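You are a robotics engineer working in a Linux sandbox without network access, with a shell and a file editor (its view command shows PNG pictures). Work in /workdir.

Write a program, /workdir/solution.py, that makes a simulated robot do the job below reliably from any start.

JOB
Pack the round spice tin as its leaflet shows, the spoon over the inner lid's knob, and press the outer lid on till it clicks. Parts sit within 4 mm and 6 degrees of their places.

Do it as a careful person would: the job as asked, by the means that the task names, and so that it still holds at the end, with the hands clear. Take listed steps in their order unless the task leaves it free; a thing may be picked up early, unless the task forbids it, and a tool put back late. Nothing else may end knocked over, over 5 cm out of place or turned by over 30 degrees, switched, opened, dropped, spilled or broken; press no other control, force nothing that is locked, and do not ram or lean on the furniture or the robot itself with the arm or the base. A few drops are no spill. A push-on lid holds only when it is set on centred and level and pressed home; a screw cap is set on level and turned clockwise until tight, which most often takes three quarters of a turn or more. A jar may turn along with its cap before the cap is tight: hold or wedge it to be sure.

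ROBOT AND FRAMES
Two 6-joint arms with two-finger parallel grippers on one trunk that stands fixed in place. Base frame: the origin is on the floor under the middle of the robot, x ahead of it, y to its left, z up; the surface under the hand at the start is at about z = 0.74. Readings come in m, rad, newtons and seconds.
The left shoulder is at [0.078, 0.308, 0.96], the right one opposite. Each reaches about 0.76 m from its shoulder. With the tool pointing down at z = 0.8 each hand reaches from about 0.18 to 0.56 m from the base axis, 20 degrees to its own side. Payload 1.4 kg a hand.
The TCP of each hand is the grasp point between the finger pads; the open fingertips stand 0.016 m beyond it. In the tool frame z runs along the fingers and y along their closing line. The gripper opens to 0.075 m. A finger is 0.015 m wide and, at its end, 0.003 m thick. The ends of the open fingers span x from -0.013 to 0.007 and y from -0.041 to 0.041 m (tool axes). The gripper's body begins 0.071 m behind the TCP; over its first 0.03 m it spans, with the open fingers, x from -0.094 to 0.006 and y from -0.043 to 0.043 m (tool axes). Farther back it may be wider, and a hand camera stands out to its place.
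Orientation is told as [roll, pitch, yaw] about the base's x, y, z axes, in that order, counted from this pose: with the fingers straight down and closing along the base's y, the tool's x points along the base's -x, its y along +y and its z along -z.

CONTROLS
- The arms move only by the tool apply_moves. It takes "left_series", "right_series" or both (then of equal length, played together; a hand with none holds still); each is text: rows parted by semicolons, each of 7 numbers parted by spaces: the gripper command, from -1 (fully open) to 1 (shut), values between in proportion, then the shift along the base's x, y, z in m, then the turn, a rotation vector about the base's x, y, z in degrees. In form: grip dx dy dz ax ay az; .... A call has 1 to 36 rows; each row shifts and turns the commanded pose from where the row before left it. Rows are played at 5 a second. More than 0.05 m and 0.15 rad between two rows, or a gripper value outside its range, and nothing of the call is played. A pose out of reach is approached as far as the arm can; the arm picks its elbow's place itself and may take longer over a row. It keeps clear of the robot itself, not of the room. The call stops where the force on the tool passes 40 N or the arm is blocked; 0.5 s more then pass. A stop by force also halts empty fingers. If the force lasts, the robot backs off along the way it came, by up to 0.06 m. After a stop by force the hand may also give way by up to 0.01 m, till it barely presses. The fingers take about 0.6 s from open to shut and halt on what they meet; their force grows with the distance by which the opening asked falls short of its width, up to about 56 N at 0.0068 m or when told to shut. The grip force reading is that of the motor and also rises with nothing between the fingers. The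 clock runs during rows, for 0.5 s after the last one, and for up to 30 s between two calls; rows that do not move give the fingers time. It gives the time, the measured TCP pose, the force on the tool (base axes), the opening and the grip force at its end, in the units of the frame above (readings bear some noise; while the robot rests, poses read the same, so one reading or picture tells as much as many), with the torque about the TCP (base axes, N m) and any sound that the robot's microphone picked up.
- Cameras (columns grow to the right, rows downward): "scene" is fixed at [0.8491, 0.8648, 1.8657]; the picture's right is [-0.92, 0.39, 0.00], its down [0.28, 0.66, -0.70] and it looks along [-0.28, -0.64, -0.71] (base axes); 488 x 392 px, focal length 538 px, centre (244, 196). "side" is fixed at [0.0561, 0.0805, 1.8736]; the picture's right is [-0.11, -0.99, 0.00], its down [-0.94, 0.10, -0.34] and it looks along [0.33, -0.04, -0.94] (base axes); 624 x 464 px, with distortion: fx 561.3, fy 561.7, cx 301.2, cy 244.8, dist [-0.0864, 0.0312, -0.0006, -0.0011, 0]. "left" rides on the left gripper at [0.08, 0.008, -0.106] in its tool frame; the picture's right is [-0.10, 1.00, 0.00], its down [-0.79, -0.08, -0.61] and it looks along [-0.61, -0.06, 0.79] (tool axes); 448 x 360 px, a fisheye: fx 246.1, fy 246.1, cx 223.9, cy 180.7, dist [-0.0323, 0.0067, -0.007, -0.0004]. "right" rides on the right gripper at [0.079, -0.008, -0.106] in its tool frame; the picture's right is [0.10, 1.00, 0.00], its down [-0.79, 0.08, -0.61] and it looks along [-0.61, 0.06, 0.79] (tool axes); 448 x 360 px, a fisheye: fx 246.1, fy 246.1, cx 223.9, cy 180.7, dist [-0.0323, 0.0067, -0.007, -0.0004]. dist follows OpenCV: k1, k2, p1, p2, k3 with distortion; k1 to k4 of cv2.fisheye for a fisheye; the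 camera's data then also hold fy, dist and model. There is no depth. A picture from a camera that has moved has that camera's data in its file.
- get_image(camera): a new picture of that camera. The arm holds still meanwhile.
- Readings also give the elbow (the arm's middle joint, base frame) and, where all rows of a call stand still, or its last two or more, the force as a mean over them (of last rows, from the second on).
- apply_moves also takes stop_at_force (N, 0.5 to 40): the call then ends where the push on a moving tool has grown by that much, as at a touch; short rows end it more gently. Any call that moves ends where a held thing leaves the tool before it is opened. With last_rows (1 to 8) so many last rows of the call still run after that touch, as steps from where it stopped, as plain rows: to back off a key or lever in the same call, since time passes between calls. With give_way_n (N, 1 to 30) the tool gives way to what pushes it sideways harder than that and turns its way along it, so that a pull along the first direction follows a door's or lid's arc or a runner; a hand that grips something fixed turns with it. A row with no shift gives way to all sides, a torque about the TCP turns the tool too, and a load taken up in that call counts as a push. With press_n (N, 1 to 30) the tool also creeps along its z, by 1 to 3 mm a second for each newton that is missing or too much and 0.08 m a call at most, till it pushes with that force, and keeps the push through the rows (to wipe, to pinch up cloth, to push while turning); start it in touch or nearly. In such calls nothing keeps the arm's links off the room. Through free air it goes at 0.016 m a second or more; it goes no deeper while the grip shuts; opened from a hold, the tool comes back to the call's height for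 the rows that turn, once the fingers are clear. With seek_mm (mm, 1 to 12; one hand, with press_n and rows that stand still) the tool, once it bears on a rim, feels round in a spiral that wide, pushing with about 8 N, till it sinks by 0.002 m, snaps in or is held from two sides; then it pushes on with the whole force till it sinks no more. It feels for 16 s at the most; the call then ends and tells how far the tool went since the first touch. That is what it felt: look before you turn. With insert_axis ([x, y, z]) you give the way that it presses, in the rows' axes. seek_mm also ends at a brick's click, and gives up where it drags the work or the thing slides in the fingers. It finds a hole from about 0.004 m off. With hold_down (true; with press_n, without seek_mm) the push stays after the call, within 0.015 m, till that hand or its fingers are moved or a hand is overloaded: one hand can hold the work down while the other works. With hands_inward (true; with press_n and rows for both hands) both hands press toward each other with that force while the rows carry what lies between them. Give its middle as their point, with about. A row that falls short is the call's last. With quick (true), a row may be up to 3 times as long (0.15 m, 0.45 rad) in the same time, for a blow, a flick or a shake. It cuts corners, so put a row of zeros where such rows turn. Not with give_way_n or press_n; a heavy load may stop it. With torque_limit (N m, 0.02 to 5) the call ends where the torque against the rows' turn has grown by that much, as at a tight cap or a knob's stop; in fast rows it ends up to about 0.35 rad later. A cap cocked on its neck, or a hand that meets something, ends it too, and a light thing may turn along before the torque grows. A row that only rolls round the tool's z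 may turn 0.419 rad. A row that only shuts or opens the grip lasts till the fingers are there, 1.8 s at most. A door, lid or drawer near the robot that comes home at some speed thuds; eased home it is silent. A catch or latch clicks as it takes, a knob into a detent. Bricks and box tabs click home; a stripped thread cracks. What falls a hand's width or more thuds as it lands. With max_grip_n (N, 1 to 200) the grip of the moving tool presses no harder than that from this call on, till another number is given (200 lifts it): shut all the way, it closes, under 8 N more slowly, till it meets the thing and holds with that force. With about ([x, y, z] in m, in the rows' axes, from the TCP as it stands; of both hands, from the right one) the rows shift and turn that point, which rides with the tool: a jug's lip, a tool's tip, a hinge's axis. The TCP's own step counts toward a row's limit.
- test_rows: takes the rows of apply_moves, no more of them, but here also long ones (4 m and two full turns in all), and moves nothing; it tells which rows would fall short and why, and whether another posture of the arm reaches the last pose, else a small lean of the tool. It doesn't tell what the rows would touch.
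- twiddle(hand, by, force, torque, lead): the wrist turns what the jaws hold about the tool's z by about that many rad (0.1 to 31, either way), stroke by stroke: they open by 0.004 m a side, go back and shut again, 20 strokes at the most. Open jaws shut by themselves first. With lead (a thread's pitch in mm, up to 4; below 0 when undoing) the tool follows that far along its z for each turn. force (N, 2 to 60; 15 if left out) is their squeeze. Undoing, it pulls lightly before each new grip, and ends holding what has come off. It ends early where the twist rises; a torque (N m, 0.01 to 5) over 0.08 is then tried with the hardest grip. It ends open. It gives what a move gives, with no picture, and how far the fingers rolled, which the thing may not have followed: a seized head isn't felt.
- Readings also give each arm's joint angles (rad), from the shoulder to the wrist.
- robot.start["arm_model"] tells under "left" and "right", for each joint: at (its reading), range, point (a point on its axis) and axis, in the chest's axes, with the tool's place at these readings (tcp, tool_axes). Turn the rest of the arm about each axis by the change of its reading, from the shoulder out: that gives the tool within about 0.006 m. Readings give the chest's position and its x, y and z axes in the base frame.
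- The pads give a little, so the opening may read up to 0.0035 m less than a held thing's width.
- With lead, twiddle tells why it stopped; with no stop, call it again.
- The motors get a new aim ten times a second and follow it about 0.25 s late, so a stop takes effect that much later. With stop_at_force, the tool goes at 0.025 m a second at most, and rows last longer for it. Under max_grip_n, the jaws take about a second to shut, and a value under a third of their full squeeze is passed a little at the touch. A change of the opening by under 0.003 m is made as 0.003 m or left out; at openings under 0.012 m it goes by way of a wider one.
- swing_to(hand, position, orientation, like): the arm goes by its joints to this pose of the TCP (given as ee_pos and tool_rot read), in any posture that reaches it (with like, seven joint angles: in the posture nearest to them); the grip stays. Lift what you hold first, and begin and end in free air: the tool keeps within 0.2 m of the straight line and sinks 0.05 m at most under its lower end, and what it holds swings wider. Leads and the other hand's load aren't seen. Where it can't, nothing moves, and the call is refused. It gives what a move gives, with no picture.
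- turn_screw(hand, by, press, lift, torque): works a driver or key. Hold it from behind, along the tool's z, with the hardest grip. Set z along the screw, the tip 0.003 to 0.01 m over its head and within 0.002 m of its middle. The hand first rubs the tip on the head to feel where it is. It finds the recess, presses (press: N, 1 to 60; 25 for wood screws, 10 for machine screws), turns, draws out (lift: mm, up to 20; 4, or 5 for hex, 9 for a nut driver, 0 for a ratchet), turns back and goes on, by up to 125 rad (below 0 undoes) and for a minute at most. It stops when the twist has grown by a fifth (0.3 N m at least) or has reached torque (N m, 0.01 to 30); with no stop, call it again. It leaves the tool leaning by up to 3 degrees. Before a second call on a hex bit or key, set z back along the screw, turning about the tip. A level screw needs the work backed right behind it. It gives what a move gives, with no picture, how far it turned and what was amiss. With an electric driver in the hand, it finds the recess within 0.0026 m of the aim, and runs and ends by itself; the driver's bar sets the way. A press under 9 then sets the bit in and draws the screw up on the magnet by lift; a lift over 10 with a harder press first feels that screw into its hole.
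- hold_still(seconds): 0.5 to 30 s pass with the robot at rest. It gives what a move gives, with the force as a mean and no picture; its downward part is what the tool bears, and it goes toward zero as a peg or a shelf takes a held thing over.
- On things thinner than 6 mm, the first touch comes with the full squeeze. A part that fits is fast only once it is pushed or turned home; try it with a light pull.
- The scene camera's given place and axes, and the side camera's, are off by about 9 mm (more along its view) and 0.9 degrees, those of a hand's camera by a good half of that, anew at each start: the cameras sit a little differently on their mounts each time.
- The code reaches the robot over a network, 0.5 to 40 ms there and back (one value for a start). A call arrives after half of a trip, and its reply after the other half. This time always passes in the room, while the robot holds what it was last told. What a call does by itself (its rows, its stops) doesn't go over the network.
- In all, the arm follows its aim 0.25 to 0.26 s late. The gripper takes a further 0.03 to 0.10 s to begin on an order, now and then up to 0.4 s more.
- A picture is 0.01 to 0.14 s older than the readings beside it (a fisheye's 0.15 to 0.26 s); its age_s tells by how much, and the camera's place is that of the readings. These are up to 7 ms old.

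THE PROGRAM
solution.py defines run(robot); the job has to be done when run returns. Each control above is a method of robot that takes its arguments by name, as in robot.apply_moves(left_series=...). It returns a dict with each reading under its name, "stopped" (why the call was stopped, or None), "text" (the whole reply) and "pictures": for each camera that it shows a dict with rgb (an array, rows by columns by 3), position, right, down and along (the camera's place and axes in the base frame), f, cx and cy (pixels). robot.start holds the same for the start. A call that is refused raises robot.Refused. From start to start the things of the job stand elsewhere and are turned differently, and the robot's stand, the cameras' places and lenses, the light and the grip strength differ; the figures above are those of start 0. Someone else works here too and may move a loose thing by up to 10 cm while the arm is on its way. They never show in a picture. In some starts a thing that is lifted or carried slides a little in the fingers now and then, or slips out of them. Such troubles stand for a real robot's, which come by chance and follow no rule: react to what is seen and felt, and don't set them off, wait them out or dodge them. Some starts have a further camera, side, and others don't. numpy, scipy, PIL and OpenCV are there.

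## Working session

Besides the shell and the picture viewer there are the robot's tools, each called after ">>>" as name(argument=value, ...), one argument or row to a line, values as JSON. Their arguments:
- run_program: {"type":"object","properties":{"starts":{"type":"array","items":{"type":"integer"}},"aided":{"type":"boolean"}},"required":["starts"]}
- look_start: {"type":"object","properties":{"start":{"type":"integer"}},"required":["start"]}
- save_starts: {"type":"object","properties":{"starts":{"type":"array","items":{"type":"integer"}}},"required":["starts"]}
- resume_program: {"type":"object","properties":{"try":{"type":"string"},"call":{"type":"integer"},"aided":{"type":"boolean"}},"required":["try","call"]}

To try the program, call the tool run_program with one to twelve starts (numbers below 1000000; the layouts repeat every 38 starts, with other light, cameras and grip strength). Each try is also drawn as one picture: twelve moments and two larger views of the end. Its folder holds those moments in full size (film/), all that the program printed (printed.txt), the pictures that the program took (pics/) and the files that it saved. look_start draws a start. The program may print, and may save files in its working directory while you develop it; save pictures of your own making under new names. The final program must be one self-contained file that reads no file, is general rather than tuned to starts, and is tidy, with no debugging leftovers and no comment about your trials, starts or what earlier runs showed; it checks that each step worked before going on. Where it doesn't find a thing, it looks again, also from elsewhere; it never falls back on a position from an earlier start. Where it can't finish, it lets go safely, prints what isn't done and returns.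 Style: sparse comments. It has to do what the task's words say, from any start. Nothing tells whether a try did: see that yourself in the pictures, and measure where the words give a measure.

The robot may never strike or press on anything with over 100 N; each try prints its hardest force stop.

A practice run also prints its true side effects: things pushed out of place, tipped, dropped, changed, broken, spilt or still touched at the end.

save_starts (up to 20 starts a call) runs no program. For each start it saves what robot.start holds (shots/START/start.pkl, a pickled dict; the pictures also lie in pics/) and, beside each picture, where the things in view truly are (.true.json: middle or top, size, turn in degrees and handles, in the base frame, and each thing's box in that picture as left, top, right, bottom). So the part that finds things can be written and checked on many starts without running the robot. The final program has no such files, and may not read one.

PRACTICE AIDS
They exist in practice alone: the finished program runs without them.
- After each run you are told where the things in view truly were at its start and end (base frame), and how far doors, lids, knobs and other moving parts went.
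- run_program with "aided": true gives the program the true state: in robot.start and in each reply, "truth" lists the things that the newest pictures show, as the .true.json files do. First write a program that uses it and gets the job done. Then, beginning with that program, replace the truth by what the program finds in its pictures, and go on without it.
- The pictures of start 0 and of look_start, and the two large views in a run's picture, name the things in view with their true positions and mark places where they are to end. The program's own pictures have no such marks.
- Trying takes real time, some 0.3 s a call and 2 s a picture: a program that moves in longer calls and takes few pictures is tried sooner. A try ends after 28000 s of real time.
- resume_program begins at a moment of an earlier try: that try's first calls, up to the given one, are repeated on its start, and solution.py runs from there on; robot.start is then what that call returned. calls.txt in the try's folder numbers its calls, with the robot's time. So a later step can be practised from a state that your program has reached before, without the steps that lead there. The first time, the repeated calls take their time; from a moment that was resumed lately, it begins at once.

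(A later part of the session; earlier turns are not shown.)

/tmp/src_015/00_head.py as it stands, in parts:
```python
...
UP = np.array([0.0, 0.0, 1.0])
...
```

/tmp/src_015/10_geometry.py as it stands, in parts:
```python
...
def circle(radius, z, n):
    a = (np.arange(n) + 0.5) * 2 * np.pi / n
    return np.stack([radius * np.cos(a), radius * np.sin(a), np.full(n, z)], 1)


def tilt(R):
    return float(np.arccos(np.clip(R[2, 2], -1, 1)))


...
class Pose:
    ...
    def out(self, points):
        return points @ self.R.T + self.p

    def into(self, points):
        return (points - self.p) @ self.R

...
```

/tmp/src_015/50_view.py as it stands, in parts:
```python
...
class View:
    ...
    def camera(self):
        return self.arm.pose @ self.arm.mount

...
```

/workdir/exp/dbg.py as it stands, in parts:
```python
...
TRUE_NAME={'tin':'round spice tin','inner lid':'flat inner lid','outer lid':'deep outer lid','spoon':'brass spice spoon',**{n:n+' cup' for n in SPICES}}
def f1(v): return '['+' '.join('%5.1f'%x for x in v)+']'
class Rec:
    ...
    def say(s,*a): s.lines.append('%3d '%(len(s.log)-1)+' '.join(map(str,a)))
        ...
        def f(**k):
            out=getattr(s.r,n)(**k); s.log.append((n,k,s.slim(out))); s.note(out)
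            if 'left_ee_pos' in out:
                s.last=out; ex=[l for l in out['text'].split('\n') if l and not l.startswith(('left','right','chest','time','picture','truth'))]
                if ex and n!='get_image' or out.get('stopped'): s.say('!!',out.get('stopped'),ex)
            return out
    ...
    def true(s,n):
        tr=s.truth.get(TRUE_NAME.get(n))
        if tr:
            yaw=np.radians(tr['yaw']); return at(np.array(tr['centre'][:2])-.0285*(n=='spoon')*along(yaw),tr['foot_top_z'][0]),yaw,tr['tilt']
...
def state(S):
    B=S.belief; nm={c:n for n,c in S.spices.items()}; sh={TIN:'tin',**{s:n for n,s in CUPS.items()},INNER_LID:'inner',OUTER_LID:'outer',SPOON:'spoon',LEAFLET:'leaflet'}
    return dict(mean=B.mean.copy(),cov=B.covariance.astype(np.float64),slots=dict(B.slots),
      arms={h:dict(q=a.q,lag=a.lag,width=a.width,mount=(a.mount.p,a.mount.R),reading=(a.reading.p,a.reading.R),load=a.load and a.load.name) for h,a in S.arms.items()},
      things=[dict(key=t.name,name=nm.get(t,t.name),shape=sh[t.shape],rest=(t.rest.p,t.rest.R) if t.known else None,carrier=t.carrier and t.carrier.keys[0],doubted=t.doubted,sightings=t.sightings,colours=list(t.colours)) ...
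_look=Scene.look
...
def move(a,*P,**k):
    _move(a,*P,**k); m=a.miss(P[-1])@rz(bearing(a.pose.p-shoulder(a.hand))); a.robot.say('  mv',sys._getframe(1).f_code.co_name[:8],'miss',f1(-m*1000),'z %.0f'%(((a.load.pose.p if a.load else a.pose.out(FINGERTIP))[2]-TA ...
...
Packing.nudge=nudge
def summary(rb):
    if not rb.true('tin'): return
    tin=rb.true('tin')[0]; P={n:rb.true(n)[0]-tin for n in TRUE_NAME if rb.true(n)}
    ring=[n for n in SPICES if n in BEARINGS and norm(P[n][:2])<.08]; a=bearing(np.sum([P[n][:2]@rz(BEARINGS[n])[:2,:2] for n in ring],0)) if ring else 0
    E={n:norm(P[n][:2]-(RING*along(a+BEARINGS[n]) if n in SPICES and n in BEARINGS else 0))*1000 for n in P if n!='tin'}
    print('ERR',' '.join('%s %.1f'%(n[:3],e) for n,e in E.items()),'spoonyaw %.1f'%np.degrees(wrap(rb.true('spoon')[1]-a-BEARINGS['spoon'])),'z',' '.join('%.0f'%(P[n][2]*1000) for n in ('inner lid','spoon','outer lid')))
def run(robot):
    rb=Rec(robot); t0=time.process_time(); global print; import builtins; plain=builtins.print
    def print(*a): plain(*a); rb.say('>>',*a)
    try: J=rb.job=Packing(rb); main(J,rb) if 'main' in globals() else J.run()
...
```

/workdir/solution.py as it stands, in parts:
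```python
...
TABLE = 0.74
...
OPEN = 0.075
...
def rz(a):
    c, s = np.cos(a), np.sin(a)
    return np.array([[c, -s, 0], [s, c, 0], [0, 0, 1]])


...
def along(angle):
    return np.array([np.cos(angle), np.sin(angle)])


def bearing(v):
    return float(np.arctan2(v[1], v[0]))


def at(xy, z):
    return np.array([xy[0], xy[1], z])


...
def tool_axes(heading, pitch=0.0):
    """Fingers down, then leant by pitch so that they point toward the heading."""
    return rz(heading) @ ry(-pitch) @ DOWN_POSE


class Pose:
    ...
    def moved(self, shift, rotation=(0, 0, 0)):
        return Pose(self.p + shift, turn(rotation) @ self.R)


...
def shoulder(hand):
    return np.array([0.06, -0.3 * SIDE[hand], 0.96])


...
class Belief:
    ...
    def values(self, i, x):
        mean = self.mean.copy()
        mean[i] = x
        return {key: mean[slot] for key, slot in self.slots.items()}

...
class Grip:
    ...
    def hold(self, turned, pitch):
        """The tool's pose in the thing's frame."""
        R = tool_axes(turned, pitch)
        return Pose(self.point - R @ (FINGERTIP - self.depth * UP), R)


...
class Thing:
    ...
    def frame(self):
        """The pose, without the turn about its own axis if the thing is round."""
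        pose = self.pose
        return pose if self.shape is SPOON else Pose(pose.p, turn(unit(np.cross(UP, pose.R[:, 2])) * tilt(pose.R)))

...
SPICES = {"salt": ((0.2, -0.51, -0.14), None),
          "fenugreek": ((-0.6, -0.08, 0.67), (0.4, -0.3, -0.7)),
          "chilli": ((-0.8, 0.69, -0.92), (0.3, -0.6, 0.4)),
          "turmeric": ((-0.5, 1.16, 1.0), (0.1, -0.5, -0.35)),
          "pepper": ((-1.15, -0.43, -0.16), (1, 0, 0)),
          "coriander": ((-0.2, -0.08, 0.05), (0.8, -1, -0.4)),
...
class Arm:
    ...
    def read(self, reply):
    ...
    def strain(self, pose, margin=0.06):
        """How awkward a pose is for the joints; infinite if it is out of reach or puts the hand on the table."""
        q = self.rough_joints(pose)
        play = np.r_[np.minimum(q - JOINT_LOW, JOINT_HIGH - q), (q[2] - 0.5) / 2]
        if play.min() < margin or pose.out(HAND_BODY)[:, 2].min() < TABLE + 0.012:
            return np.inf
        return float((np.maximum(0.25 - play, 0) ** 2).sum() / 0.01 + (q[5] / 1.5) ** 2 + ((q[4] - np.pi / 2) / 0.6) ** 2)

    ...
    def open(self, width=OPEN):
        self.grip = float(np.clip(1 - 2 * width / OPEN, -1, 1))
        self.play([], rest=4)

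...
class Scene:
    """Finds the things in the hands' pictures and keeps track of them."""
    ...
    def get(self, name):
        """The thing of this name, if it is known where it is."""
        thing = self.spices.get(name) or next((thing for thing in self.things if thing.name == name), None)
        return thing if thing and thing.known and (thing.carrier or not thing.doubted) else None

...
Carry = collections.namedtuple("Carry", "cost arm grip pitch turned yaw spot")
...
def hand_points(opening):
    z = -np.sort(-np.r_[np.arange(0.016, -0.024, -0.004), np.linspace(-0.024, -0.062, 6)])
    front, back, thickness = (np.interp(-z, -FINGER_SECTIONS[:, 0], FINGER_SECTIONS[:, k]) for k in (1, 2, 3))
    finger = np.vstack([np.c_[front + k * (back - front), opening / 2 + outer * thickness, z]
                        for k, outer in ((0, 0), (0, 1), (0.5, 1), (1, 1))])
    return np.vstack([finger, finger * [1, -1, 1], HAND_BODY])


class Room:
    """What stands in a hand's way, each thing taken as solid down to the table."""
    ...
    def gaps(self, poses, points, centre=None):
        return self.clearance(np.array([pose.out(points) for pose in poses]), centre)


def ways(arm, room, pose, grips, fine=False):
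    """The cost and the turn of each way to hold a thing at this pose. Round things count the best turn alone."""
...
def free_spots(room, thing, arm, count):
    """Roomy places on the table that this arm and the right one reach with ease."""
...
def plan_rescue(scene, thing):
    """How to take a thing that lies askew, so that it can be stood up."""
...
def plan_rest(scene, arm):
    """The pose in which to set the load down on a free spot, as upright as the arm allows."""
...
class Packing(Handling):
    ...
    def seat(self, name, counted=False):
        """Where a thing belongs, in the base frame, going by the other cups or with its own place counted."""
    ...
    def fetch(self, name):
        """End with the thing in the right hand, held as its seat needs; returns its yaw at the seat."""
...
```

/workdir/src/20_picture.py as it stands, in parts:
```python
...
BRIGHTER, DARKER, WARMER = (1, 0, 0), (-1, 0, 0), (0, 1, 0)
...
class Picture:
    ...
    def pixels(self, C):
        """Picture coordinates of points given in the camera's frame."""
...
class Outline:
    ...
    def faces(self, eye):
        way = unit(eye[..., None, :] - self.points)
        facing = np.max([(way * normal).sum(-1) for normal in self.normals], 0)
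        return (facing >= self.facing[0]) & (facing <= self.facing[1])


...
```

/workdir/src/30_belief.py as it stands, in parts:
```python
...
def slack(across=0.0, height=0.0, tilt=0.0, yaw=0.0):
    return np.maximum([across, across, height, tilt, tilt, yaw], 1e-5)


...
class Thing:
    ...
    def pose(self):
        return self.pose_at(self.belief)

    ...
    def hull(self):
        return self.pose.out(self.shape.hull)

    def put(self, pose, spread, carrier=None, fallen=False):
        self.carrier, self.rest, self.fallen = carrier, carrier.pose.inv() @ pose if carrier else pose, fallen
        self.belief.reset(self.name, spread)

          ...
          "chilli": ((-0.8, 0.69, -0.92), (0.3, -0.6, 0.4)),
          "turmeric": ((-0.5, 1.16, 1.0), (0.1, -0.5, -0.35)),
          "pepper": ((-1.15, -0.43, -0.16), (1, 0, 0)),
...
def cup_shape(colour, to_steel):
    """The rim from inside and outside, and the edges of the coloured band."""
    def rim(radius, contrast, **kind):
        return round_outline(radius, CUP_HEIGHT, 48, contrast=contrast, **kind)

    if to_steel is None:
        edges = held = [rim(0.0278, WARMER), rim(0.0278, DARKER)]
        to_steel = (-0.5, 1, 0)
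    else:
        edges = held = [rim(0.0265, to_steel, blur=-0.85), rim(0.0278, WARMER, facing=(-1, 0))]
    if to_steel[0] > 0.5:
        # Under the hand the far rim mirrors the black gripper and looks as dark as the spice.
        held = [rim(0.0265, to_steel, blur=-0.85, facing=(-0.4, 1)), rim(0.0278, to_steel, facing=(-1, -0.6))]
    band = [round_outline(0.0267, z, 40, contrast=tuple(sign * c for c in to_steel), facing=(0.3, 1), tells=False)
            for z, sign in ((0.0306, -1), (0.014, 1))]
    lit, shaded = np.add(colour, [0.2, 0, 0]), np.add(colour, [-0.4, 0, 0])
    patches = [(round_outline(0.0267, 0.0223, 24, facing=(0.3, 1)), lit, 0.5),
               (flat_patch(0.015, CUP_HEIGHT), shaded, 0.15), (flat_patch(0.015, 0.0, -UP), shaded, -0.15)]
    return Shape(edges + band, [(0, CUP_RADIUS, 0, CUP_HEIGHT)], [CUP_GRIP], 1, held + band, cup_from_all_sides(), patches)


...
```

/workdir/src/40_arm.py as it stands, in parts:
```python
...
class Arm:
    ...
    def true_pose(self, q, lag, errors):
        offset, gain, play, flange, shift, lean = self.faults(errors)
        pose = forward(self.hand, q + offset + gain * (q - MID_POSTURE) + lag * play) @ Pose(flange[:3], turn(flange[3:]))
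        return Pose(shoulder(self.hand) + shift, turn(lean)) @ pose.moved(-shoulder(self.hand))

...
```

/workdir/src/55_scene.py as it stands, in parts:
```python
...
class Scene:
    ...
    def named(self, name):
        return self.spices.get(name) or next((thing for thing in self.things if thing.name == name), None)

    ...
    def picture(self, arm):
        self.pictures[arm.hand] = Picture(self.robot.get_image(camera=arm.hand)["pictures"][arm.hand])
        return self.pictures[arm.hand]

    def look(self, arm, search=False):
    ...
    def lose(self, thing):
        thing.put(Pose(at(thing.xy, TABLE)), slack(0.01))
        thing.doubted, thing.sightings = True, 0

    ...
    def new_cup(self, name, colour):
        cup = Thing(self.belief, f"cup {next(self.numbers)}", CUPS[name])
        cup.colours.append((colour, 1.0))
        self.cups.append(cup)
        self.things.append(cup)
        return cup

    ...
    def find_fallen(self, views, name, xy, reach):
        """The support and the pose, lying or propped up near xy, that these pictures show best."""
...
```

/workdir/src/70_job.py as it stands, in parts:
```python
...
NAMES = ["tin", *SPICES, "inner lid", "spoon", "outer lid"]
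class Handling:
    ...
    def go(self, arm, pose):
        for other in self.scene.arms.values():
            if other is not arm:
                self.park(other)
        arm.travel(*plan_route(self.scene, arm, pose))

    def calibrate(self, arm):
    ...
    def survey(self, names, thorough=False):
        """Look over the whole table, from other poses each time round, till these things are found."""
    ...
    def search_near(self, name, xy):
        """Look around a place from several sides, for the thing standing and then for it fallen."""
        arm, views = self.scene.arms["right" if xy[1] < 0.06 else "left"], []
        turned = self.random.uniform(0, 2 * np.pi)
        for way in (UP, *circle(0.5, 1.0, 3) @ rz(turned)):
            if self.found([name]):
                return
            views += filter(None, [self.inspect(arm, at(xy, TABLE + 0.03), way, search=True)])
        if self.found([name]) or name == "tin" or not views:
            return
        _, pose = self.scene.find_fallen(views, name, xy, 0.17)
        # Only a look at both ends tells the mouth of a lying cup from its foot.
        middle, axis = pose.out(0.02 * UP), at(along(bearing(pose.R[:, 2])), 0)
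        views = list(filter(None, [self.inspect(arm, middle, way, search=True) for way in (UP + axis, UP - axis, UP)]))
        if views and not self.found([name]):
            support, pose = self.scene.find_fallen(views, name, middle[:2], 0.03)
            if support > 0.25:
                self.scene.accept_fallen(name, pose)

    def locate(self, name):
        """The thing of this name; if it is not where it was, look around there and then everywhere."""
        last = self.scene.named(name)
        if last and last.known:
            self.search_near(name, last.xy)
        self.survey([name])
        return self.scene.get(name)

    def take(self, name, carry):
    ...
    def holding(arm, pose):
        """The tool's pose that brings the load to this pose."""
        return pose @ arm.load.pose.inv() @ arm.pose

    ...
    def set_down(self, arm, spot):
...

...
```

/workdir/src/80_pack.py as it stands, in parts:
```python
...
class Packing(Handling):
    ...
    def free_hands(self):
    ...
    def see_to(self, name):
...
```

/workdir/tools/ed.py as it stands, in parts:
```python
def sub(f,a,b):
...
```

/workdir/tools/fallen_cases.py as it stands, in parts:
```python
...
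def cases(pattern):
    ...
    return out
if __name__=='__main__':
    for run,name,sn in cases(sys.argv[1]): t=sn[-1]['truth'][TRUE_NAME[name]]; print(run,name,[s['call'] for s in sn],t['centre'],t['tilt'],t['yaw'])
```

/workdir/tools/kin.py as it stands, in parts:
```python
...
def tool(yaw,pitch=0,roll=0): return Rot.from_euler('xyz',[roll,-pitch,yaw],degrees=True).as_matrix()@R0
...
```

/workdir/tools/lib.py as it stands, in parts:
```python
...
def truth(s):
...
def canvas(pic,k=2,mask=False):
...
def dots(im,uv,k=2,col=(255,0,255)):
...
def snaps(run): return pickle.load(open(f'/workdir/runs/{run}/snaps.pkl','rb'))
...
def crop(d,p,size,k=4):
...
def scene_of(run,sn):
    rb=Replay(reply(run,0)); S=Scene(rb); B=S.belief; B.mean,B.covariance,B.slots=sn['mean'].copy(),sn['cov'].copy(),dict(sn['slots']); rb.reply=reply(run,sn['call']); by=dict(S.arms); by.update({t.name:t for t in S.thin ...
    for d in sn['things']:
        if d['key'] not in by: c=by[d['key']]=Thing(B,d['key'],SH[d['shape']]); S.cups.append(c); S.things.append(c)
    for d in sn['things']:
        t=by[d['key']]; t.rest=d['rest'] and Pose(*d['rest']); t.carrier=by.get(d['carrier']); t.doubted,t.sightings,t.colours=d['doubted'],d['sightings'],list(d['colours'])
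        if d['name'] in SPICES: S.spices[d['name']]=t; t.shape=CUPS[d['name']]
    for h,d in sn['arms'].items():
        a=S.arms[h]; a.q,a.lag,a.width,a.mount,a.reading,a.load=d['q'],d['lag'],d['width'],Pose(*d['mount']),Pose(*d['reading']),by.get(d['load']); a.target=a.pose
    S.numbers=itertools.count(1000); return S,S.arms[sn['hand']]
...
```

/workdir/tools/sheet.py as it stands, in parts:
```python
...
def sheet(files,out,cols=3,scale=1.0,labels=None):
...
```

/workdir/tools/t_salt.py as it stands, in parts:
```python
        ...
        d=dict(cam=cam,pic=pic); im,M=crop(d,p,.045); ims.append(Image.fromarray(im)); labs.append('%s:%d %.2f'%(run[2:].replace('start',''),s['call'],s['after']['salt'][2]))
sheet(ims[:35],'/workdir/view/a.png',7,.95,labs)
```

```bash
cd /workdir/tools && export OMP_NUM_THREADS=1 OPENBLAS_NUM_THREADS=1; python3 - <<'E'
from ed import *
sub('30_belief.py','[rim(0.0278, WARMER), rim(0.0278, DARKER)]','[rim(0.0278, WARMER), rim(0.0278, DARKER), rim(0.0274, None, thin=True)]')
E
python3 replay.py '014_start[04789]' '015_start10' | grep 'salt'
cat > t_fallen.py <<'E'
from fallen_cases import *
def views_of(run,name,sn):
    V=[]
    for s in sn:
        S,arm=scene_of(run,s); thing=S.named(name); thing.doubted=True; S.find_cups=S.find_discs=S.find_spoon=lambda v:None; S.name_cups=lambda:None
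        V.append(S.look(arm))
    return S,V,thing
def draw(V,shape,pose,lab,ims,labs):
    for v in V:
        im=canvas(v.picture,3); eye=pose.into(v.camera.p)
        for o in shape.fallen: dots(im,v.picture.pixels(v.camera.into(pose.out(o.points[o.faces(eye)]))),3,(0,255,255))
        dots(im,v.picture.pixels(v.camera.into(pose.out(circle(.004,.042,20)))),3,(255,0,255))
        u,w=(v.picture.pixels(v.camera.into(pose.out(shape.hull.mean(0))))*3).astype(int); r=130 if shape.radius<.05 else 330; ims.append(Image.fromarray(im).crop((u-r,w-r,u+r,w+r)).resize((260,260))); labs.append(lab)
if __name__=='__main__':
    ims=[];labs=[]
    C=cases('015*')+[('014_start4','turmeric',[s for s in snaps('014_start4') if 142<=s['call']<=146])]
    for run,name,sn in C:
        t=sn[-1]['truth'][TRUE_NAME[name]]
        if not(t['tilt']>5 or t['centre'][2]>.77) and '-a' not in sys.argv: continue
        S,V,thing=views_of(run,name,sn[:3]); t0=time.time(); e,pose=S.find_fallen(V,name,thing.xy,.17); off=S.tin.pose.p-true_pose('tin',sn[-1]['truth'][TRUE_NAME['tin']]).p; mid=pose.out(.021*UP)
        e2,pose2=S.find_fallen(V,name,mid[:2],.03); mid2=pose2.out(.021*UP); dt=time.time()-t0
        c=S.new_cup('salt',0); c.put(pose2,slack()); e3,_=S.find_fallen(V,name,thing.xy,.17)
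        print(run,name,'E %.2f %.2f other %.2f'%(e,e2,e3),'err',(mid2-off-t['centre'])*1000,'tilt %.0f/%d'%(np.degrees(tilt(pose2.R)),t['tilt']),'%.1fs'%dt)
        draw(V,thing.shape,pose2,run[4:],ims,labs)
    sheet(ims,'/workdir/view/a.png',6,.85,labs)
E
python3 t_fallen.py
```

```text
held   salt      n 27 mean [-0.72 -0.03  0.38] sd [0.59 0.34 0.47] max 2.1 m 0.94 miss 0 tilt 0.7 est 0.5 
packed salt      n186 mean [-0.19  0.16  0.3 ] sd [0.48 0.49 0.07] max 1.2 m 0.80 miss 0  
table  salt      n 17 mean [-0.07  0.17  0.18] sd [0.94 0.33 0.15] max 1.7 m 0.92 miss 0  
015_start1 coriander E 0.60 0.60 other 0.37 err [0.12 0.15 0.31] tilt 64/64 16.5s
015_start10 pepper E 0.46 0.46 other 0.26 err [1.06 0.05 1.72] tilt 93/87 16.2s
015_start10 chilli E 0.49 0.48 other 0.29 err [ 0.66 -0.64 -0.29] tilt 85/87 16.4s
015_start11 coriander E 0.53 0.54 other 0.38 err [-0.16  0.41 -1.74] tilt 4/0 16.5s
015_start5 pepper E 0.43 0.44 other 0.32 err [ 0.22 -1.85  3.4 ] tilt 86/87 17.1s
015_start5 coriander E 0.51 0.52 other 0.35 err [ 0.24 -0.91  2.16] tilt 2/0 16.3s
014_start4 turmeric E 0.41 0.42 other 0.32 err [-0.02 -0.54  3.2 ] tilt 83/87 16.3s
```

View /workdir/view/a.png

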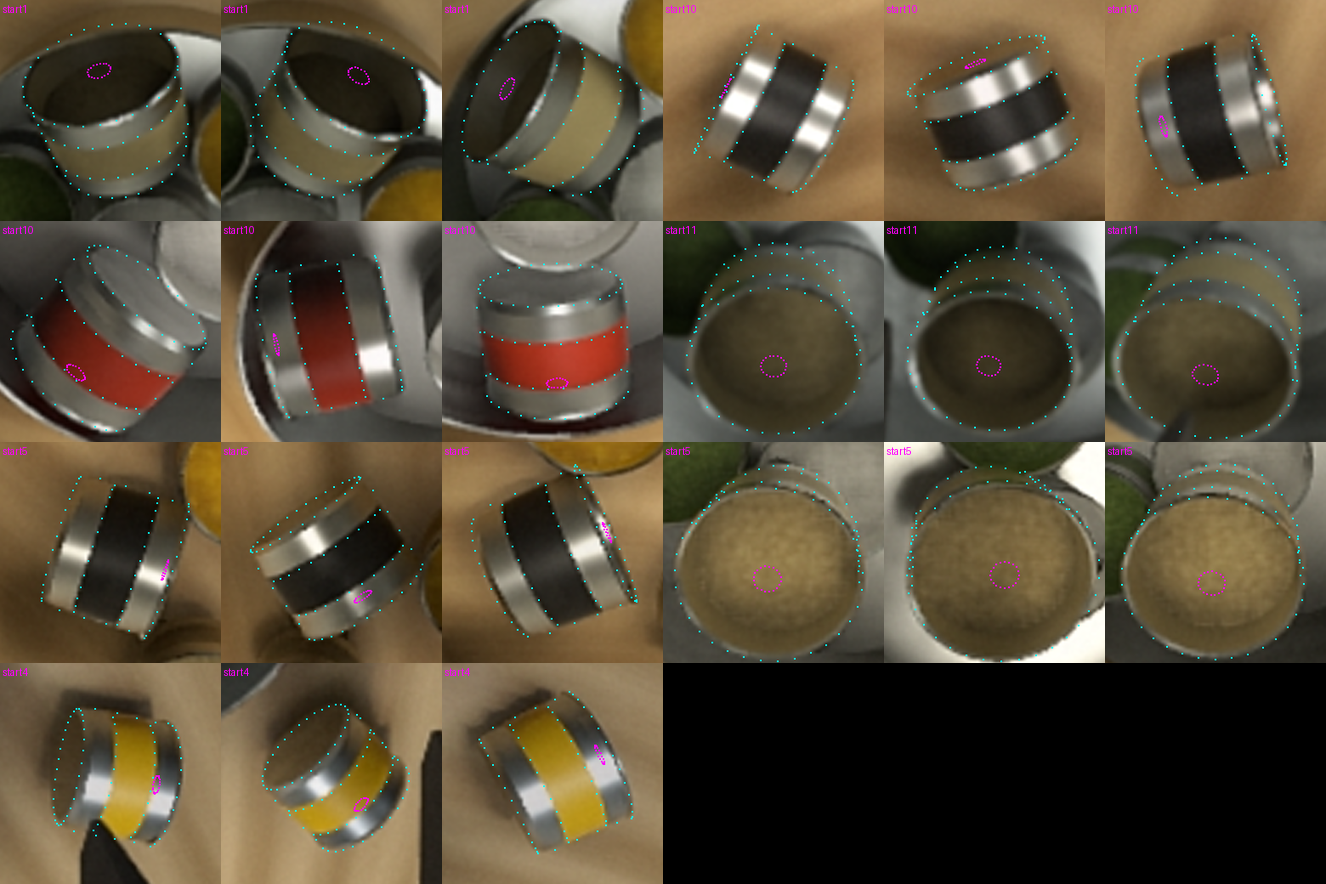

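```bash
cd /workdir && export OMP_NUM_THREADS=1 OPENBLAS_NUM_THREADS=1; sed -i 's/if support > 0.25:/if support > 0.3:/' src/70_job.py; cat > exp/drop2.py <<'E'
def main(J,rb):
    S=J.scene; rng=np.random.default_rng(int(abs(rb.true('tin')[0][0]*7919+rb.true('tin')[0][1]*104729)*10)%100000)
    for arm in S.arms.values(): J.calibrate(arm)
    J.survey(NAMES,thorough=True)
    def T(name): t=rb.truth[TRUE_NAME[name]]; return '%s tilt %d'%(t['centre'],t['tilt'])
    def let_fall(arm,name):
        arm.open(); S.lose(arm.load); arm.load=None; arm.move(arm.pose.moved(0.07*UP)); S.picture(arm); print('DROP',name,len(rb.log),T(name))
    def rescue(name):
        for k in range(3):
            try:
                J.free_hands(); t=J.locate(name)
                if not t.fallen: return print('  up',k,T(name))
                c=plan_rescue(S,t); print('  rescue',c.arm.hand,'cost %.1f pitch %.0f lean %.0f'%(c.cost,np.degrees(c.pitch),np.degrees(tilt(-(t.frame@c.grip.hold(c.turned,c.pitch)).R))),end='')
                J.take(name,c); r=plan_rest(S,c.arm); print(' rest tilt %.0f'%np.degrees(tilt(r.R))); J.set_down(c.arm,r)
            except Trouble as e: print('  trouble',e)
        print('  FAILED',name,T(name))
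    def topple(name):
        rb.name=name; thing=J.locate(name); room=Room(S,thing); best=None
        for arm in S.arms.values():
            for (g,p,_),(c,t) in ways(arm,room,thing.frame,thing.shape.grips).items():
                c+=(0.9-p)*30
                if best is None or c<best.cost: best=Carry(c,arm,g,p,t,None,None)
        J.take(name,best); arm=best.arm; spots=free_spots(Room(S),arm.load,arm,8)
        for _ in range(600):
            s=spots[rng.integers(len(spots))]; tool=Pose(s+.05*UP,tool_axes(bearing(s-shoulder(arm.hand))+rng.uniform(-2,2),max(best.pitch-1.62,-1.0)))
            if arm.strain(tool)<15 and arm.strain(tool.moved(.07*UP))<30 and Room(S).gaps([tool],hand_points(OPEN))[0]>.01: break
        else: print('no topple pose'); return J.free_hands()
        J.go(arm,tool); let_fall(arm,name); rescue(name)
    def over_tin(name,lo,hi):
        rb.name=name; yaw=J.fetch(name); arm=J.right
        for _ in range(200):
            xy=S.tin.xy+rng.uniform(lo,hi)*along(rng.uniform(0,7)); g=Pose(at(xy,TABLE+.07),rz(bearing(J.seat(name).R[:,0]) if name=='spoon' else yaw))
            if arm.strain(J.holding(arm,g))<12 and xy[0]>.3: break
        J.go(arm,J.holding(arm,g)); let_fall(arm,name); rescue(name)
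    def tried(f,*a):
        try: f(*a)
        except Trouble as t: print('trouble',a,t); J.free_hands()
    names=list(SPICES); k=int(rng.integers(1,5)); order=[str(n) for n in rng.permutation(names)]; print('k',k)
    for n in order[:3]: tried(topple,n)
    for n in names[:k]: J.see_to(n)
    for _ in range(2): tried(over_tin,names[k],0.02,0.075)
E
python3 - <<'E'
import re
s=open('exp/dbg.py').read()
s=s.replace('def summary(rb):','''_ff=Scene.find_fallen
def find_fallen(S,views,name,xy,reach):
    e,pose=_ff(S,views,name,xy,reach); rb=S.robot; tr=rb.truth.get(TRUE_NAME[name]); txt=''
    if tr and rb.true('tin'): txt='err%s true tilt %d'%(f1((pose.out([0,0,.021] if name in SPICES else np.zeros(3))-S.tin.pose.p+rb.true('tin')[0]-(tr['centre'] if name in SPICES else rb.true(name)[0]))*1000),tr['tilt'])
    print('  fallen',name,len(rb.log),'n%d %.2f tilt %.0f dir %.0f'%(len(views),e,np.degrees(tilt(pose.R)),np.degrees(bearing(pose.R[:,2]))),txt); return e,pose
Scene.find_fallen=find_fallen
def summary(rb):''').replace('pose.out([0,0,.021] if','pose.out(.021*UP if')
s=s.replace("def print(*a): plain(*a); rb.say('>>',*a)","def print(*a,**k): plain(*a,**k); rb.say('>>',*a)")
s=s.replace("doubted=t.doubted,sightings","doubted=t.doubted,fallen=t.fallen,sightings")
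open('exp/dbg.py','w').write(s)
s=open('tools/lib.py').read()
s=s.replace("t.doubted,t.sightings,t.colours=d['doubted']","t.fallen=d.get('fallen',False); t.doubted,t.sightings,t.colours=d['doubted']")
open('tools/lib.py','w').write(s)
E
python3 tools/build.py exp/dbg.py exp/drop2.py; python3 -m pyflakes solution.py 2>&1 | head; python3 -c "import ast;ast.parse(open('solution.py').read())"
```

```text
python3.13: No module named pyflakes
```

>>> run_program(
  starts=[3,6,7,18,19,20],
  aided=true,
)

```text
start 3: the program ran to its end; ended at 486 s after 200 calls; force stops 0; side effects: none; picture: runs/016_start3/film.png
truly, at the start (base frame, m): round spice tin middle [0.544, -0.038, 0.768], turned -93.0 degrees; salt cup middle [0.384, 0.009, 0.761], turned 151.0 degrees; turmeric cup middle [0.353, -0.184, 0.761], turned -144.0 degrees; chilli cup middle [0.459, 0.28, 0.761], turned -160.0 degrees; fenugreek cup middle [0.552, 0.175, 0.761], turned -37.0 degrees; cumin cup middle [0.353, 0.284, 0.761], turned 179.0 degrees; coriander cup middle [0.279, 0.168, 0.761], turned 46.0 degrees; pepper cup middle [0.272, -0.006, 0.761], turned -30.0 degrees; flat inner lid middle [0.362, -0.363, 0.751], turned -133.0 degrees; brass spice spoon middle [0.443, 0.167, 0.747], turned -85.0 degrees; deep outer lid middle [0.62, -0.341, 0.765], turned 16.0 degrees
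truly, at the end (base frame, m): round spice tin middle [0.544, -0.039, 0.768], turned -93.0 degrees; salt cup middle [0.545, -0.035, 0.765], turned 129.0 degrees; turmeric cup middle [0.353, -0.184, 0.761], turned -144.0 degrees; chilli cup middle [0.459, 0.28, 0.761], turned -160.0 degrees; fenugreek cup middle [0.275, -0.04, 0.761], turned 92.0 degrees; cumin cup middle [0.353, 0.284, 0.761], turned 179.0 degrees; coriander cup middle [0.279, 0.168, 0.761], turned 46.0 degrees; pepper cup middle [0.393, -0.086, 0.761], turned 79.0 degrees; flat inner lid middle [0.362, -0.363, 0.751], turned -133.0 degrees; brass spice spoon middle [0.443, 0.167, 0.747], turned -85.0 degrees; deep outer lid middle [0.62, -0.341, 0.765], turned 16.0 degrees; upright skewer middle [0.575, 0.565, 0.82], turned -90.0 degrees; three-armed handle middle [0.637, 0.44, 0.756], turned -90.0 degrees; upright skewer middle [0.645, 0.565, 0.82], turned -90.0 degrees; skewer peg board middle [0.645, 0.565, 0.751], turned -90.0 degrees
k 1
trouble ('coriander',) it is no longer where it was
trouble ('turmeric',) it is no longer where it was
DROP pepper 53 [0.253, -0.13, 0.767] tilt 87
  fallen pepper 62 n4 0.47 tilt 94 dir -156 err[  2.1   0.4   2.1] true tilt 87
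  fallen pepper 68 n3 0.53 tilt 89 dir 24 err[ -1.2  -0.7   1.2] true tilt 87
  rescue right cost 4.1 pitch 60 lean 29 rest tilt 10
  up 1 [0.393, -0.086, 0.761] tilt 0
salt: it is no longer where it was
salt: it is no longer where it was
DROP fenugreek 149 [0.536, -0.097, 0.765] tilt 0
  up 0 [0.536, -0.097, 0.765] tilt 0
DROP fenugreek 167 [0.486, -0.051, 0.771] tilt 87
  fallen fenugreek 175 n4 0.48 tilt 89 dir -172 err[  0.4   0.4   0.6] true tilt 87
  fallen fenugreek 181 n3 0.46 tilt 88 dir -172 err[  0.5   0.6  -0.2] true tilt 87
  rescue right cost 51.5 pitch -60 lean 28 rest tilt 31
  up 1 [0.275, -0.04, 0.761] tilt 0
ERR inn 371.6 out 311.4 spo 256.2 sal 4.1 fen 302.0 chi 373.5 tur 196.8 pep 156.0 cor 333.2 cum 407.8 spoonyaw -145.0 z 0 0 0
tin moved 1 nudges 0 calls 201 pics 69 t 486 cpu 86

start 6: the program ran to its end; ended at 421 s after 189 calls; force stops 0; side effects: none; picture: runs/016_start6/film.png
truly, at the start (base frame, m): round spice tin middle [0.505, -0.2, 0.768], turned -98.0 degrees; salt cup middle [0.381, 0.14, 0.761], turned 134.0 degrees; turmeric cup middle [0.256, -0.042, 0.761], turned -85.0 degrees; chilli cup middle [0.556, 0.14, 0.761], turned -176.0 degrees; fenugreek cup middle [0.472, 0.116, 0.761], turned 160.0 degrees; cumin cup middle [0.482, 0.007, 0.761], turned -21.0 degrees; coriander cup middle [0.577, 0.009, 0.761], turned 68.0 degrees; pepper cup middle [0.38, -0.008, 0.761], turned 93.0 degrees; flat inner lid middle [0.337, -0.428, 0.751], turned -97.0 degrees; brass spice spoon middle [0.345, -0.166, 0.747], turned -88.0 degrees; deep outer lid middle [0.677, -0.448, 0.765], turned 171.0 degrees; upright skewer middle [0.575, 0.465, 0.82], turned -90.0 degrees; three-armed handle middle [0.637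, 0.34, 0.756], turned -90.0 degrees; upright skewer middle [0.645, 0.465, 0.82], turned -90.0 degrees; skewer peg board middle [0.645, 0.465, 0.751], turned -90.0 degrees
truly, at the end (base frame, m): round spice tin middle [0.505, -0.2, 0.768], turned -98.0 degrees; salt cup middle [0.506, -0.199, 0.765], turned 94.0 degrees; turmeric cup middle [0.456, -0.163, 0.771], turned -129.0 degrees; chilli cup middle [0.456, -0.231, 0.765], turned 139.0 degrees; fenugreek cup middle [0.508, -0.259, 0.765], turned -43.0 degrees; cumin cup middle [0.263, 0.097, 0.761], turned 99.0 degrees; coriander cup middle [0.577, 0.009, 0.761], turned 68.0 degrees; pepper cup middle [0.38, -0.008, 0.761], turned 93.0 degrees; flat inner lid middle [0.337, -0.428, 0.751], turned -97.0 degrees; brass spice spoon middle [0.345, -0.166, 0.747], turned -88.0 degrees; deep outer lid middle [0.677, -0.448, 0.765], turned 171.0 degrees; spice tin leaflet middle [0.776, -0.052, 0.873], turned -78.0 degrees; upright skewer middle [0.575, 0.465, 0.82], turned -90.0 degrees; upright skewer middle [0.645, 0.465, 0.82], turned -90.0 degrees; three-armed handle middle [0.637, 0.34, 0.756], turned -90.0 degrees; skewer peg board middle [0.645, 0.465, 0.751], turned -90.0 degrees
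k 3
trouble ('chilli',) it is no longer where it was
DROP fenugreek 45 [0.235, 0.055, 0.761] tilt 0
  up 0 [0.235, 0.055, 0.761] tilt 0
DROP cumin 62 [0.263, 0.097, 0.761] tilt 0
  up 0 [0.263, 0.097, 0.761] tilt 0
DROP turmeric 176 [0.456, -0.163, 0.771] tilt 87
  fallen turmeric 184 n4 0.46 tilt 86 dir 142 err[ -0.1  -0.8   2.5] true tilt 87
  fallen turmeric 190 n3 0.45 tilt 97 dir -37 err[ -2.6   1.8   0.6] true tilt 87
  trouble no hand can get at it where it fell
  trouble no hand can get at it where it fell
  trouble no hand can get at it where it fell
  FAILED turmeric [0.456, -0.163, 0.771] tilt 87
trouble ('turmeric', 0.02, 0.075) no hand can get at it where it fell
ERR inn 283.2 out 301.8 spo 172.7 sal 1.4 fen 3.8 chi 3.1 tur 7.4 pep 183.7 cor 181.9 cum 438.0 spoonyaw -117.3 z 0 0 0
tin moved 0 nudges 0 calls 190 pics 64 t 421 cpu 58

start 7: the program ran to its end; ended at 740 s after 328 calls; force stops 0; side effects: none; picture: runs/016_start7/film.png
truly, at the start (base frame, m): round spice tin middle [0.5, -0.11, 0.768], turned -99.0 degrees; salt cup middle [0.499, 0.289, 0.761], turned -127.0 degrees; turmeric cup middle [0.325, 0.046, 0.761], turned -42.0 degrees; chilli cup middle [0.592, 0.266, 0.761], turned -28.0 degrees; fenugreek cup middle [0.535, 0.071, 0.761], turned -2.0 degrees; cumin cup middle [0.473, 0.169, 0.761], turned 150.0 degrees; coriander cup middle [0.599, 0.166, 0.761], turned -81.0 degrees; pepper cup middle [0.31, 0.195, 0.761], turned -32.0 degrees; flat inner lid middle [0.357, -0.344, 0.751], turned -103.0 degrees; brass spice spoon middle [0.295, -0.118, 0.747], turned -61.0 degrees; deep outer lid middle [0.606, -0.352, 0.765], turned -167.0 degrees; upright skewer middle [0.575, 0.565, 0.82], turned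 -90.0 degrees; three-armed handle middle [0.637, 0.44, 0.756], turned -90.0 degrees; upright skewer middle [0.645, 0.565, 0.82], turned -90.0 degrees; skewer peg board middle [0.645, 0.565, 0.751], turned -90.0 degrees
truly, at the end (base frame, m): round spice tin middle [0.5, -0.11, 0.768], turned -99.0 degrees; salt cup middle [0.5, -0.11, 0.765], turned 169.0 degrees; turmeric cup middle [0.446, -0.092, 0.765], turned -136.0 degrees; chilli cup middle [0.456, -0.149, 0.765], turned -112.0 degrees; fenugreek cup middle [0.514, -0.166, 0.765], turned 8.0 degrees; cumin cup middle [0.473, 0.169, 0.761], turned 150.0 degrees; coriander cup middle [0.599, 0.166, 0.761], turned -81.0 degrees; pepper cup middle [0.457, -0.154, 0.803], turned 41.0 degrees; flat inner lid middle [0.357, -0.344, 0.751], turned -103.0 degrees; brass spice spoon middle [0.295, -0.118, 0.747], turned -61.0 degrees; deep outer lid middle [0.606, -0.352, 0.765], turned -167.0 degrees; upright skewer middle [0.575, 0.565, 0.82], turned -90.0 degrees; spice tin leaflet middle [0.787, 0.041, 0.873], turned -81.0 degrees; three-armed handle middle [0.637, 0.44, 0.756], turned -90.0 degrees; upright skewer middle [0.645, 0.565, 0.82], turned -90.0 degrees; skewer peg board middle [0.645, 0.565, 0.751], turned -90.0 degrees
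k 4
trouble ('cumin',) it is no longer where it was
DROP pepper 41 [0.249, -0.016, 0.767] tilt 87
  fallen pepper 49 n4 0.49 tilt 86 dir -42 err[ -0.5   0.7   1.6] true tilt 87
  fallen pepper 55 n3 0.53 tilt 89 dir -40 err[ -0.4   1.1   0.8] true tilt 87
  rescue right cost 4.8 pitch 60 lean 29 rest tilt 10
  up 1 [0.486, -0.257, 0.761] tilt 0
DROP salt 87 [0.37, -0.035, 0.767] tilt 87
  fallen salt 96 n4 0.47 tilt 92 dir 17 err[ -0.8  -0.8   1.7] true tilt 87
  fallen salt 102 n3 0.53 tilt 87 dir -162 err[  0.4   0.7   1.5] true tilt 87
  rescue right cost 5.6 pitch -40 lean 47 rest tilt 13
  up 1 [0.351, -0.052, 0.761] tilt 0
DROP pepper 279 [0.449, -0.09, 0.802] tilt 45
  fallen pepper 287 n4 0.53 tilt 47 dir 20 err[ -1.7   2.7   4.4] true tilt 45
  fallen pepper 293 n3 0.61 tilt 45 dir 31 err[ -0.9   0.6   1.5] true tilt 45
  rescue right cost 0.9 pitch 50 lean 5 rest tilt 0
  up 1 [0.39, 0.025, 0.761] tilt 0
DROP pepper 325 [0.457, -0.154, 0.803] tilt 45
  up 0 [0.457, -0.154, 0.803] tilt 45
ERR inn 274.2 out 264.2 spo 219.5 sal 0.0 fen 18.7 chi 21.3 tur 21.0 pep 93.6 cor 235.9 cum 289.1 spoonyaw -123.6 z 0 0 0
tin moved 0 nudges 0 calls 329 pics 111 t 740 cpu 132

start 18: the program ran to its end; ended at 798 s after 279 calls; force stops 0; side effects: none; picture: runs/016_start18/film.png
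truly, at the start (base frame, m): round spice tin middle [0.469, -0.123, 0.768], turned 78.0 degrees; salt cup middle [0.477, 0.101, 0.761], turned -116.0 degrees; turmeric cup middle [0.558, 0.194, 0.761], turned -1.0 degrees; chilli cup middle [0.469, 0.208, 0.761], turned 167.0 degrees; fenugreek cup middle [0.318, 0.112, 0.761], turned -65.0 degrees; cumin cup middle [0.338, 0.207, 0.761], turned 74.0 degrees; coriander cup middle [0.641, -0.011, 0.761], turned -70.0 degrees; pepper cup middle [0.3, -0.218, 0.761], turned 83.0 degrees; flat inner lid middle [0.387, -0.376, 0.751], turned -70.0 degrees; brass spice spoon middle [0.272, -0.099, 0.747], turned -108.0 degrees; deep outer lid middle [0.727, -0.371, 0.765], turned -18.0 degrees; upright skewer middle [0.575, 0.515, 0.82], turned -90.0 degrees; three-armed handle middle [0.637, 0.39, 0.756], turned -90.0 degrees; upright skewer middle [0.645, 0.515, 0.82], turned -90.0 degrees; skewer peg board middle [0.645, 0.515, 0.751], turned -90.0 degrees
truly, at the end (base frame, m): 
k 1
DROP salt 37 [0.546, -0.28, 0.767] tilt 87
  up 0 [0.546, -0.28, 0.767] tilt 87
DROP coriander 60 [0.382, -0.01, 0.767] tilt 87
  fallen coriander 69 n4 0.45 tilt 86 dir -5 err[ -1.2   0.2   1.8] true tilt 87
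  fallen coriander 76 n3 0.43 tilt 93 dir 177 err[  1.1  -0.2   2.1] true tilt 87
  rescue left cost 7.8 pitch -40 lean 53 rest tilt 18
  fallen coriander 104 n4 0.32 tilt 1 dir 114 err[ -1.2  -5.7 -11.0] true tilt 171
  fallen coriander 110 n3 0.29 tilt 2 dir 109 err[  1.2  -4.8 -10.6] true tilt 171
  up 1 [0.262, 0.026, 0.773] tilt 171
trouble ('turmeric',) it is no longer where it was
salt: it is no longer where it was
  fallen salt 136 n4 0.47 tilt 88 dir -112 err[  0.3   0.8   1.6] true tilt 87
  fallen salt 143 n3 0.51 tilt 87 dir -113 err[ -0.5   1.2   1.5] true tilt 87
salt: it slipped from the fingers
DROP fenugreek 200 [0.318, 0.112, 0.761] tilt 0
  fallen fenugreek 208 n4 0.52 tilt 86 dir 143 err[107.5 -196.7   8.3] true tilt 0
  fallen fenugreek 214 n3 0.48 tilt 82 dir 140 err[106.7 -195.8   9.7] true tilt 0
  rescue left cost 27.7 pitch -60 lean 22 rest tilt 31
  up 1 [0.318, 0.112, 0.761] tilt 0
DROP fenugreek 249 [0.318, 0.112, 0.761] tilt 0
  fallen fenugreek 257 n4 0.57 tilt 7 dir 44 err[165.9 -218.8  44.0] true tilt 0
  fallen fenugreek 263 n3 0.60 tilt 3 dir -158 err[167.6 -217.4  47.1] true tilt 0
  rescue right cost 0.2 pitch 10 lean 13 rest tilt 2
  up 1 [0.318, 0.112, 0.761] tilt 0
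ERR inn 266.0 out 357.9 spo 195.0 sal 174.9 fen 337.3 chi 382.3 tur 349.4 pep 201.7 cor 255.8 cum 380.3 spoonyaw -168.0 z 0 0 0
tin moved 0 nudges 0 calls 280 pics 100 t 798 cpu 176

start 19: the program ran to its end; ended at 743 s after 296 calls; force stops 0; side effects: none; picture: runs/016_start19/film.png
truly, at the start (base frame, m): round spice tin middle [0.456, -0.182, 0.768], turned -87.0 degrees; salt cup middle [0.44, 0.08, 0.761], turned -53.0 degrees; turmeric cup middle [0.528, 0.169, 0.761], turned -79.0 degrees; chilli cup middle [0.29, 0.123, 0.761], turned 59.0 degrees; fenugreek cup middle [0.433, -0.015, 0.761], turned -83.0 degrees; cumin cup middle [0.298, 0.231, 0.761], turned -10.0 degrees; coriander cup middle [0.537, 0.025, 0.761], turned 73.0 degrees; pepper cup middle [0.271, -0.007, 0.761], turned -163.0 degrees; flat inner lid middle [0.335, -0.456, 0.751], turned -101.0 degrees; brass spice spoon middle [0.282, -0.165, 0.747], turned -157.0 degrees; deep outer lid middle [0.582, -0.432, 0.765], turned 149.0 degrees; upright skewer middle [0.525, 0.465, 0.82], turned -90.0 degrees; three-armed handle middle [0.587, 0.34, 0.756], turned -90.0 degrees; upright skewer middle [0.595, 0.465, 0.82], turned -90.0 degrees; skewer peg board middle [0.595, 0.465, 0.751], turned -90.0 degrees; upright skewer middle [0.665, 0.465, 0.82], turned -90.0 degrees
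truly, at the end (base frame, m): round spice tin middle [0.48, -0.252, 0.768], turned -87.0 degrees; salt cup middle [0.474, -0.252, 0.765], turned -75.0 degrees; turmeric cup middle [0.528, 0.169, 0.761], turned -79.0 degrees; chilli cup middle [0.531, -0.281, 0.765], turned -63.0 degrees; fenugreek cup middle [0.468, -0.311, 0.765], turned -21.0 degrees; cumin cup middle [0.384, -0.117, 0.761], turned 103.0 degrees; coriander cup middle [0.537, 0.025, 0.761], turned 73.0 degrees; pepper cup middle [0.389, 0.065, 0.761], turned 99.0 degrees; flat inner lid middle [0.335, -0.456, 0.751], turned -101.0 degrees; brass spice spoon middle [0.282, -0.165, 0.747], turned -157.0 degrees; deep outer lid middle [0.582, -0.432, 0.765], turned 149.0 degrees; spice tin leaflet middle [0.732, -0.068, 0.873], turned -86.0 degrees; upright skewer middle [0.525, 0.465, 0.82], turned -90.0 degrees; upright skewer middle [0.595, 0.465, 0.82], turned -90.0 degrees; three-armed handle middle [0.587, 0.34, 0.756], turned -90.0 degrees; skewer peg board middle [0.595, 0.465, 0.751], turned -90.0 degrees
k 2
DROP pepper 48 [0.365, 0.039, 0.767] tilt 87
  fallen pepper 58 n4 0.47 tilt 86 dir -152 err[ -0.3   1.6   2.3] true tilt 87
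  fallen pepper 65 n3 0.54 tilt 85 dir -151 err[ -0.4   1.5   2.4] true tilt 87
  rescue left cost 4.9 pitch 50 lean 35  trouble it slipped from the fingers
  up 1 [0.389, 0.066, 0.761] tilt 0
DROP cumin 96 [0.37, -0.076, 0.767] tilt 87
  fallen cumin 104 n4 0.44 tilt 85 dir 136 err[ -0.1  -0.7   1.9] true tilt 87
  fallen cumin 110 n3 0.47 tilt 94 dir -45 err[ -1.2   1.8   1.6] true tilt 87
  rescue right cost 10.3 pitch 80 lean 14 rest tilt 30
  fallen cumin 135 n4 0.34 tilt 2 dir -90 err[  1.4   0.7   1.2] true tilt 180
  fallen cumin 141 n3 0.34 tilt 2 dir 6 err[ -0.3   0.7   1.2] true tilt 180
  rescue right cost 0.0 pitch 0 lean 2  trouble the fingers closed to 51 mm instead of on it
  rescue right cost 0.1 pitch 0 lean 3  trouble the fingers closed to 51 mm instead of on it
  FAILED cumin [0.384, -0.117, 0.761] tilt 180
DROP chilli 171 [0.298, -0.258, 0.767] tilt 87
  fallen chilli 179 n4 0.44 tilt 93 dir 117 err[  0.8   0.0   2.3] true tilt 87
  fallen chilli 185 n3 0.48 tilt 90 dir -61 err[ -1.0   2.6   0.7] true tilt 87
  rescue right cost 3.7 pitch 50 lean 40 rest tilt 2
  up 1 [0.273, 0.125, 0.761] tilt 0
DROP chilli 275 [0.52, -0.208, 0.765] tilt 0
  up 0 [0.52, -0.208, 0.765] tilt 0
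DROP chilli 293 [0.531, -0.281, 0.765] tilt 0
  up 0 [0.531, -0.281, 0.765] tilt 0
ERR inn 250.3 out 206.9 spo 197.8 sal 6.0 fen 62.9 chi 64.9 tur 454.9 pep 285.5 cor 225.0 cum 187.1 spoonyaw 120.2 z 0 0 0
tin moved 74 nudges 0 calls 297 pics 96 t 743 cpu 151

start 20: the program ran to its end; ended at 574 s after 229 calls; force stops 0; side effects: none; picture: runs/016_start20/film.png
truly, at the start (base frame, m): round spice tin middle [0.462, -0.197, 0.768], turned -87.0 degrees; salt cup middle [0.451, 0.144, 0.761], turned 144.0 degrees; turmeric cup middle [0.39, -0.046, 0.761], turned -93.0 degrees; chilli cup middle [0.556, 0.16, 0.761], turned -8.0 degrees; fenugreek cup middle [0.447, 0.036, 0.761], turned 14.0 degrees; cumin cup middle [0.273, 0.132, 0.761], turned 151.0 degrees; coriander cup middle [0.556, 0.002, 0.761], turned 10.0 degrees; pepper cup middle [0.239, -0.045, 0.761], turned 94.0 degrees; flat inner lid middle [0.279, -0.432, 0.751], turned -94.0 degrees; brass spice spoon middle [0.259, -0.221, 0.747], turned 177.0 degrees; deep outer lid middle [0.489, -0.42, 0.765], turned -88.0 degrees; upright skewer middle [0.525, 0.465, 0.82], turned -90.0 degrees; three-armed handle middle [0.587, 0.34, 0.756], turned -90.0 degrees; upright skewer middle [0.595, 0.465, 0.82], turned -90.0 degrees; skewer peg board middle [0.595, 0.465, 0.751], turned -90.0 degrees; upright skewer middle [0.665, 0.465, 0.82], turned -90.0 degrees
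truly, at the end (base frame, m): round spice tin middle [0.461, -0.196, 0.768], turned -87.0 degrees; salt cup middle [0.462, -0.196, 0.765], turned -110.0 degrees; turmeric cup middle [0.39, -0.046, 0.761], turned -93.0 degrees; chilli cup middle [0.452, -0.226, 0.807], turned 152.0 degrees; fenugreek cup middle [0.464, -0.254, 0.765], turned 71.0 degrees; cumin cup middle [0.273, 0.132, 0.761], turned 151.0 degrees; coriander cup middle [0.384, 0.033, 0.761], turned 162.0 degrees; pepper cup middle [0.239, -0.045, 0.761], turned 94.0 degrees; flat inner lid middle [0.279, -0.432, 0.751], turned -94.0 degrees; brass spice spoon middle [0.259, -0.221, 0.747], turned 177.0 degrees; deep outer lid middle [0.489, -0.42, 0.765], turned -88.0 degrees; upright skewer middle [0.525, 0.465, 0.82], turned -90.0 degrees; upright skewer middle [0.595, 0.465, 0.82], turned -90.0 degrees; spice tin leaflet middle [0.739, -0.217, 0.873], turned -96.0 degrees; three-armed handle middle [0.587, 0.34, 0.756], turned -90.0 degrees; skewer peg board middle [0.595, 0.465, 0.751], turned -90.0 degrees
k 2
DROP salt 36 [0.315, -0.014, 0.761] tilt 0
  up 0 [0.315, -0.014, 0.761] tilt 0
DROP coriander 56 [0.384, 0.033, 0.761] tilt 0
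  up 0 [0.384, 0.033, 0.761] tilt 0
DROP chilli 75 [0.407, 0.12, 0.767] tilt 87
  fallen chilli 84 n4 0.45 tilt 93 dir -79 err[  0.8   0.7   2.7] true tilt 87
  fallen chilli 90 n3 0.53 tilt 91 dir 98 err[  1.2  -2.3   1.2] true tilt 87
  rescue left cost 6.5 pitch 50 lean 41  trouble there is no clear way for the left hand
  rescue left cost 6.5 pitch 50 lean 41  trouble there is no clear way for the left hand
  rescue left cost 6.5 pitch 50 lean 41  trouble there is no clear way for the left hand
  FAILED chilli [0.407, 0.12, 0.767] tilt 87
DROP chilli 175 [0.429, -0.145, 0.77] tilt 86
  fallen chilli 183 n4 0.47 tilt 86 dir 126 err[ -0.1  -0.4   0.0] true tilt 86
  fallen chilli 189 n3 0.46 tilt 85 dir 123 err[ -0.1  -0.1   0.8] true tilt 86
  rescue right cost 46.9 pitch -60 lean 25 rest tilt 30
  up 1 [0.374, -0.324, 0.761] tilt 0
DROP chilli 226 [0.452, -0.226, 0.807] tilt 0
  up 0 [0.452, -0.226, 0.807] tilt 0
ERR inn 298.0 out 225.7 spo 175.5 sal 1.0 fen 14.0 chi 33.0 tur 137.6 pep 226.3 cor 220.1 cum 419.7 spoonyaw 130.1 z 0 0 0
tin moved 1 nudges 0 calls 230 pics 73 t 574 cpu 96
```

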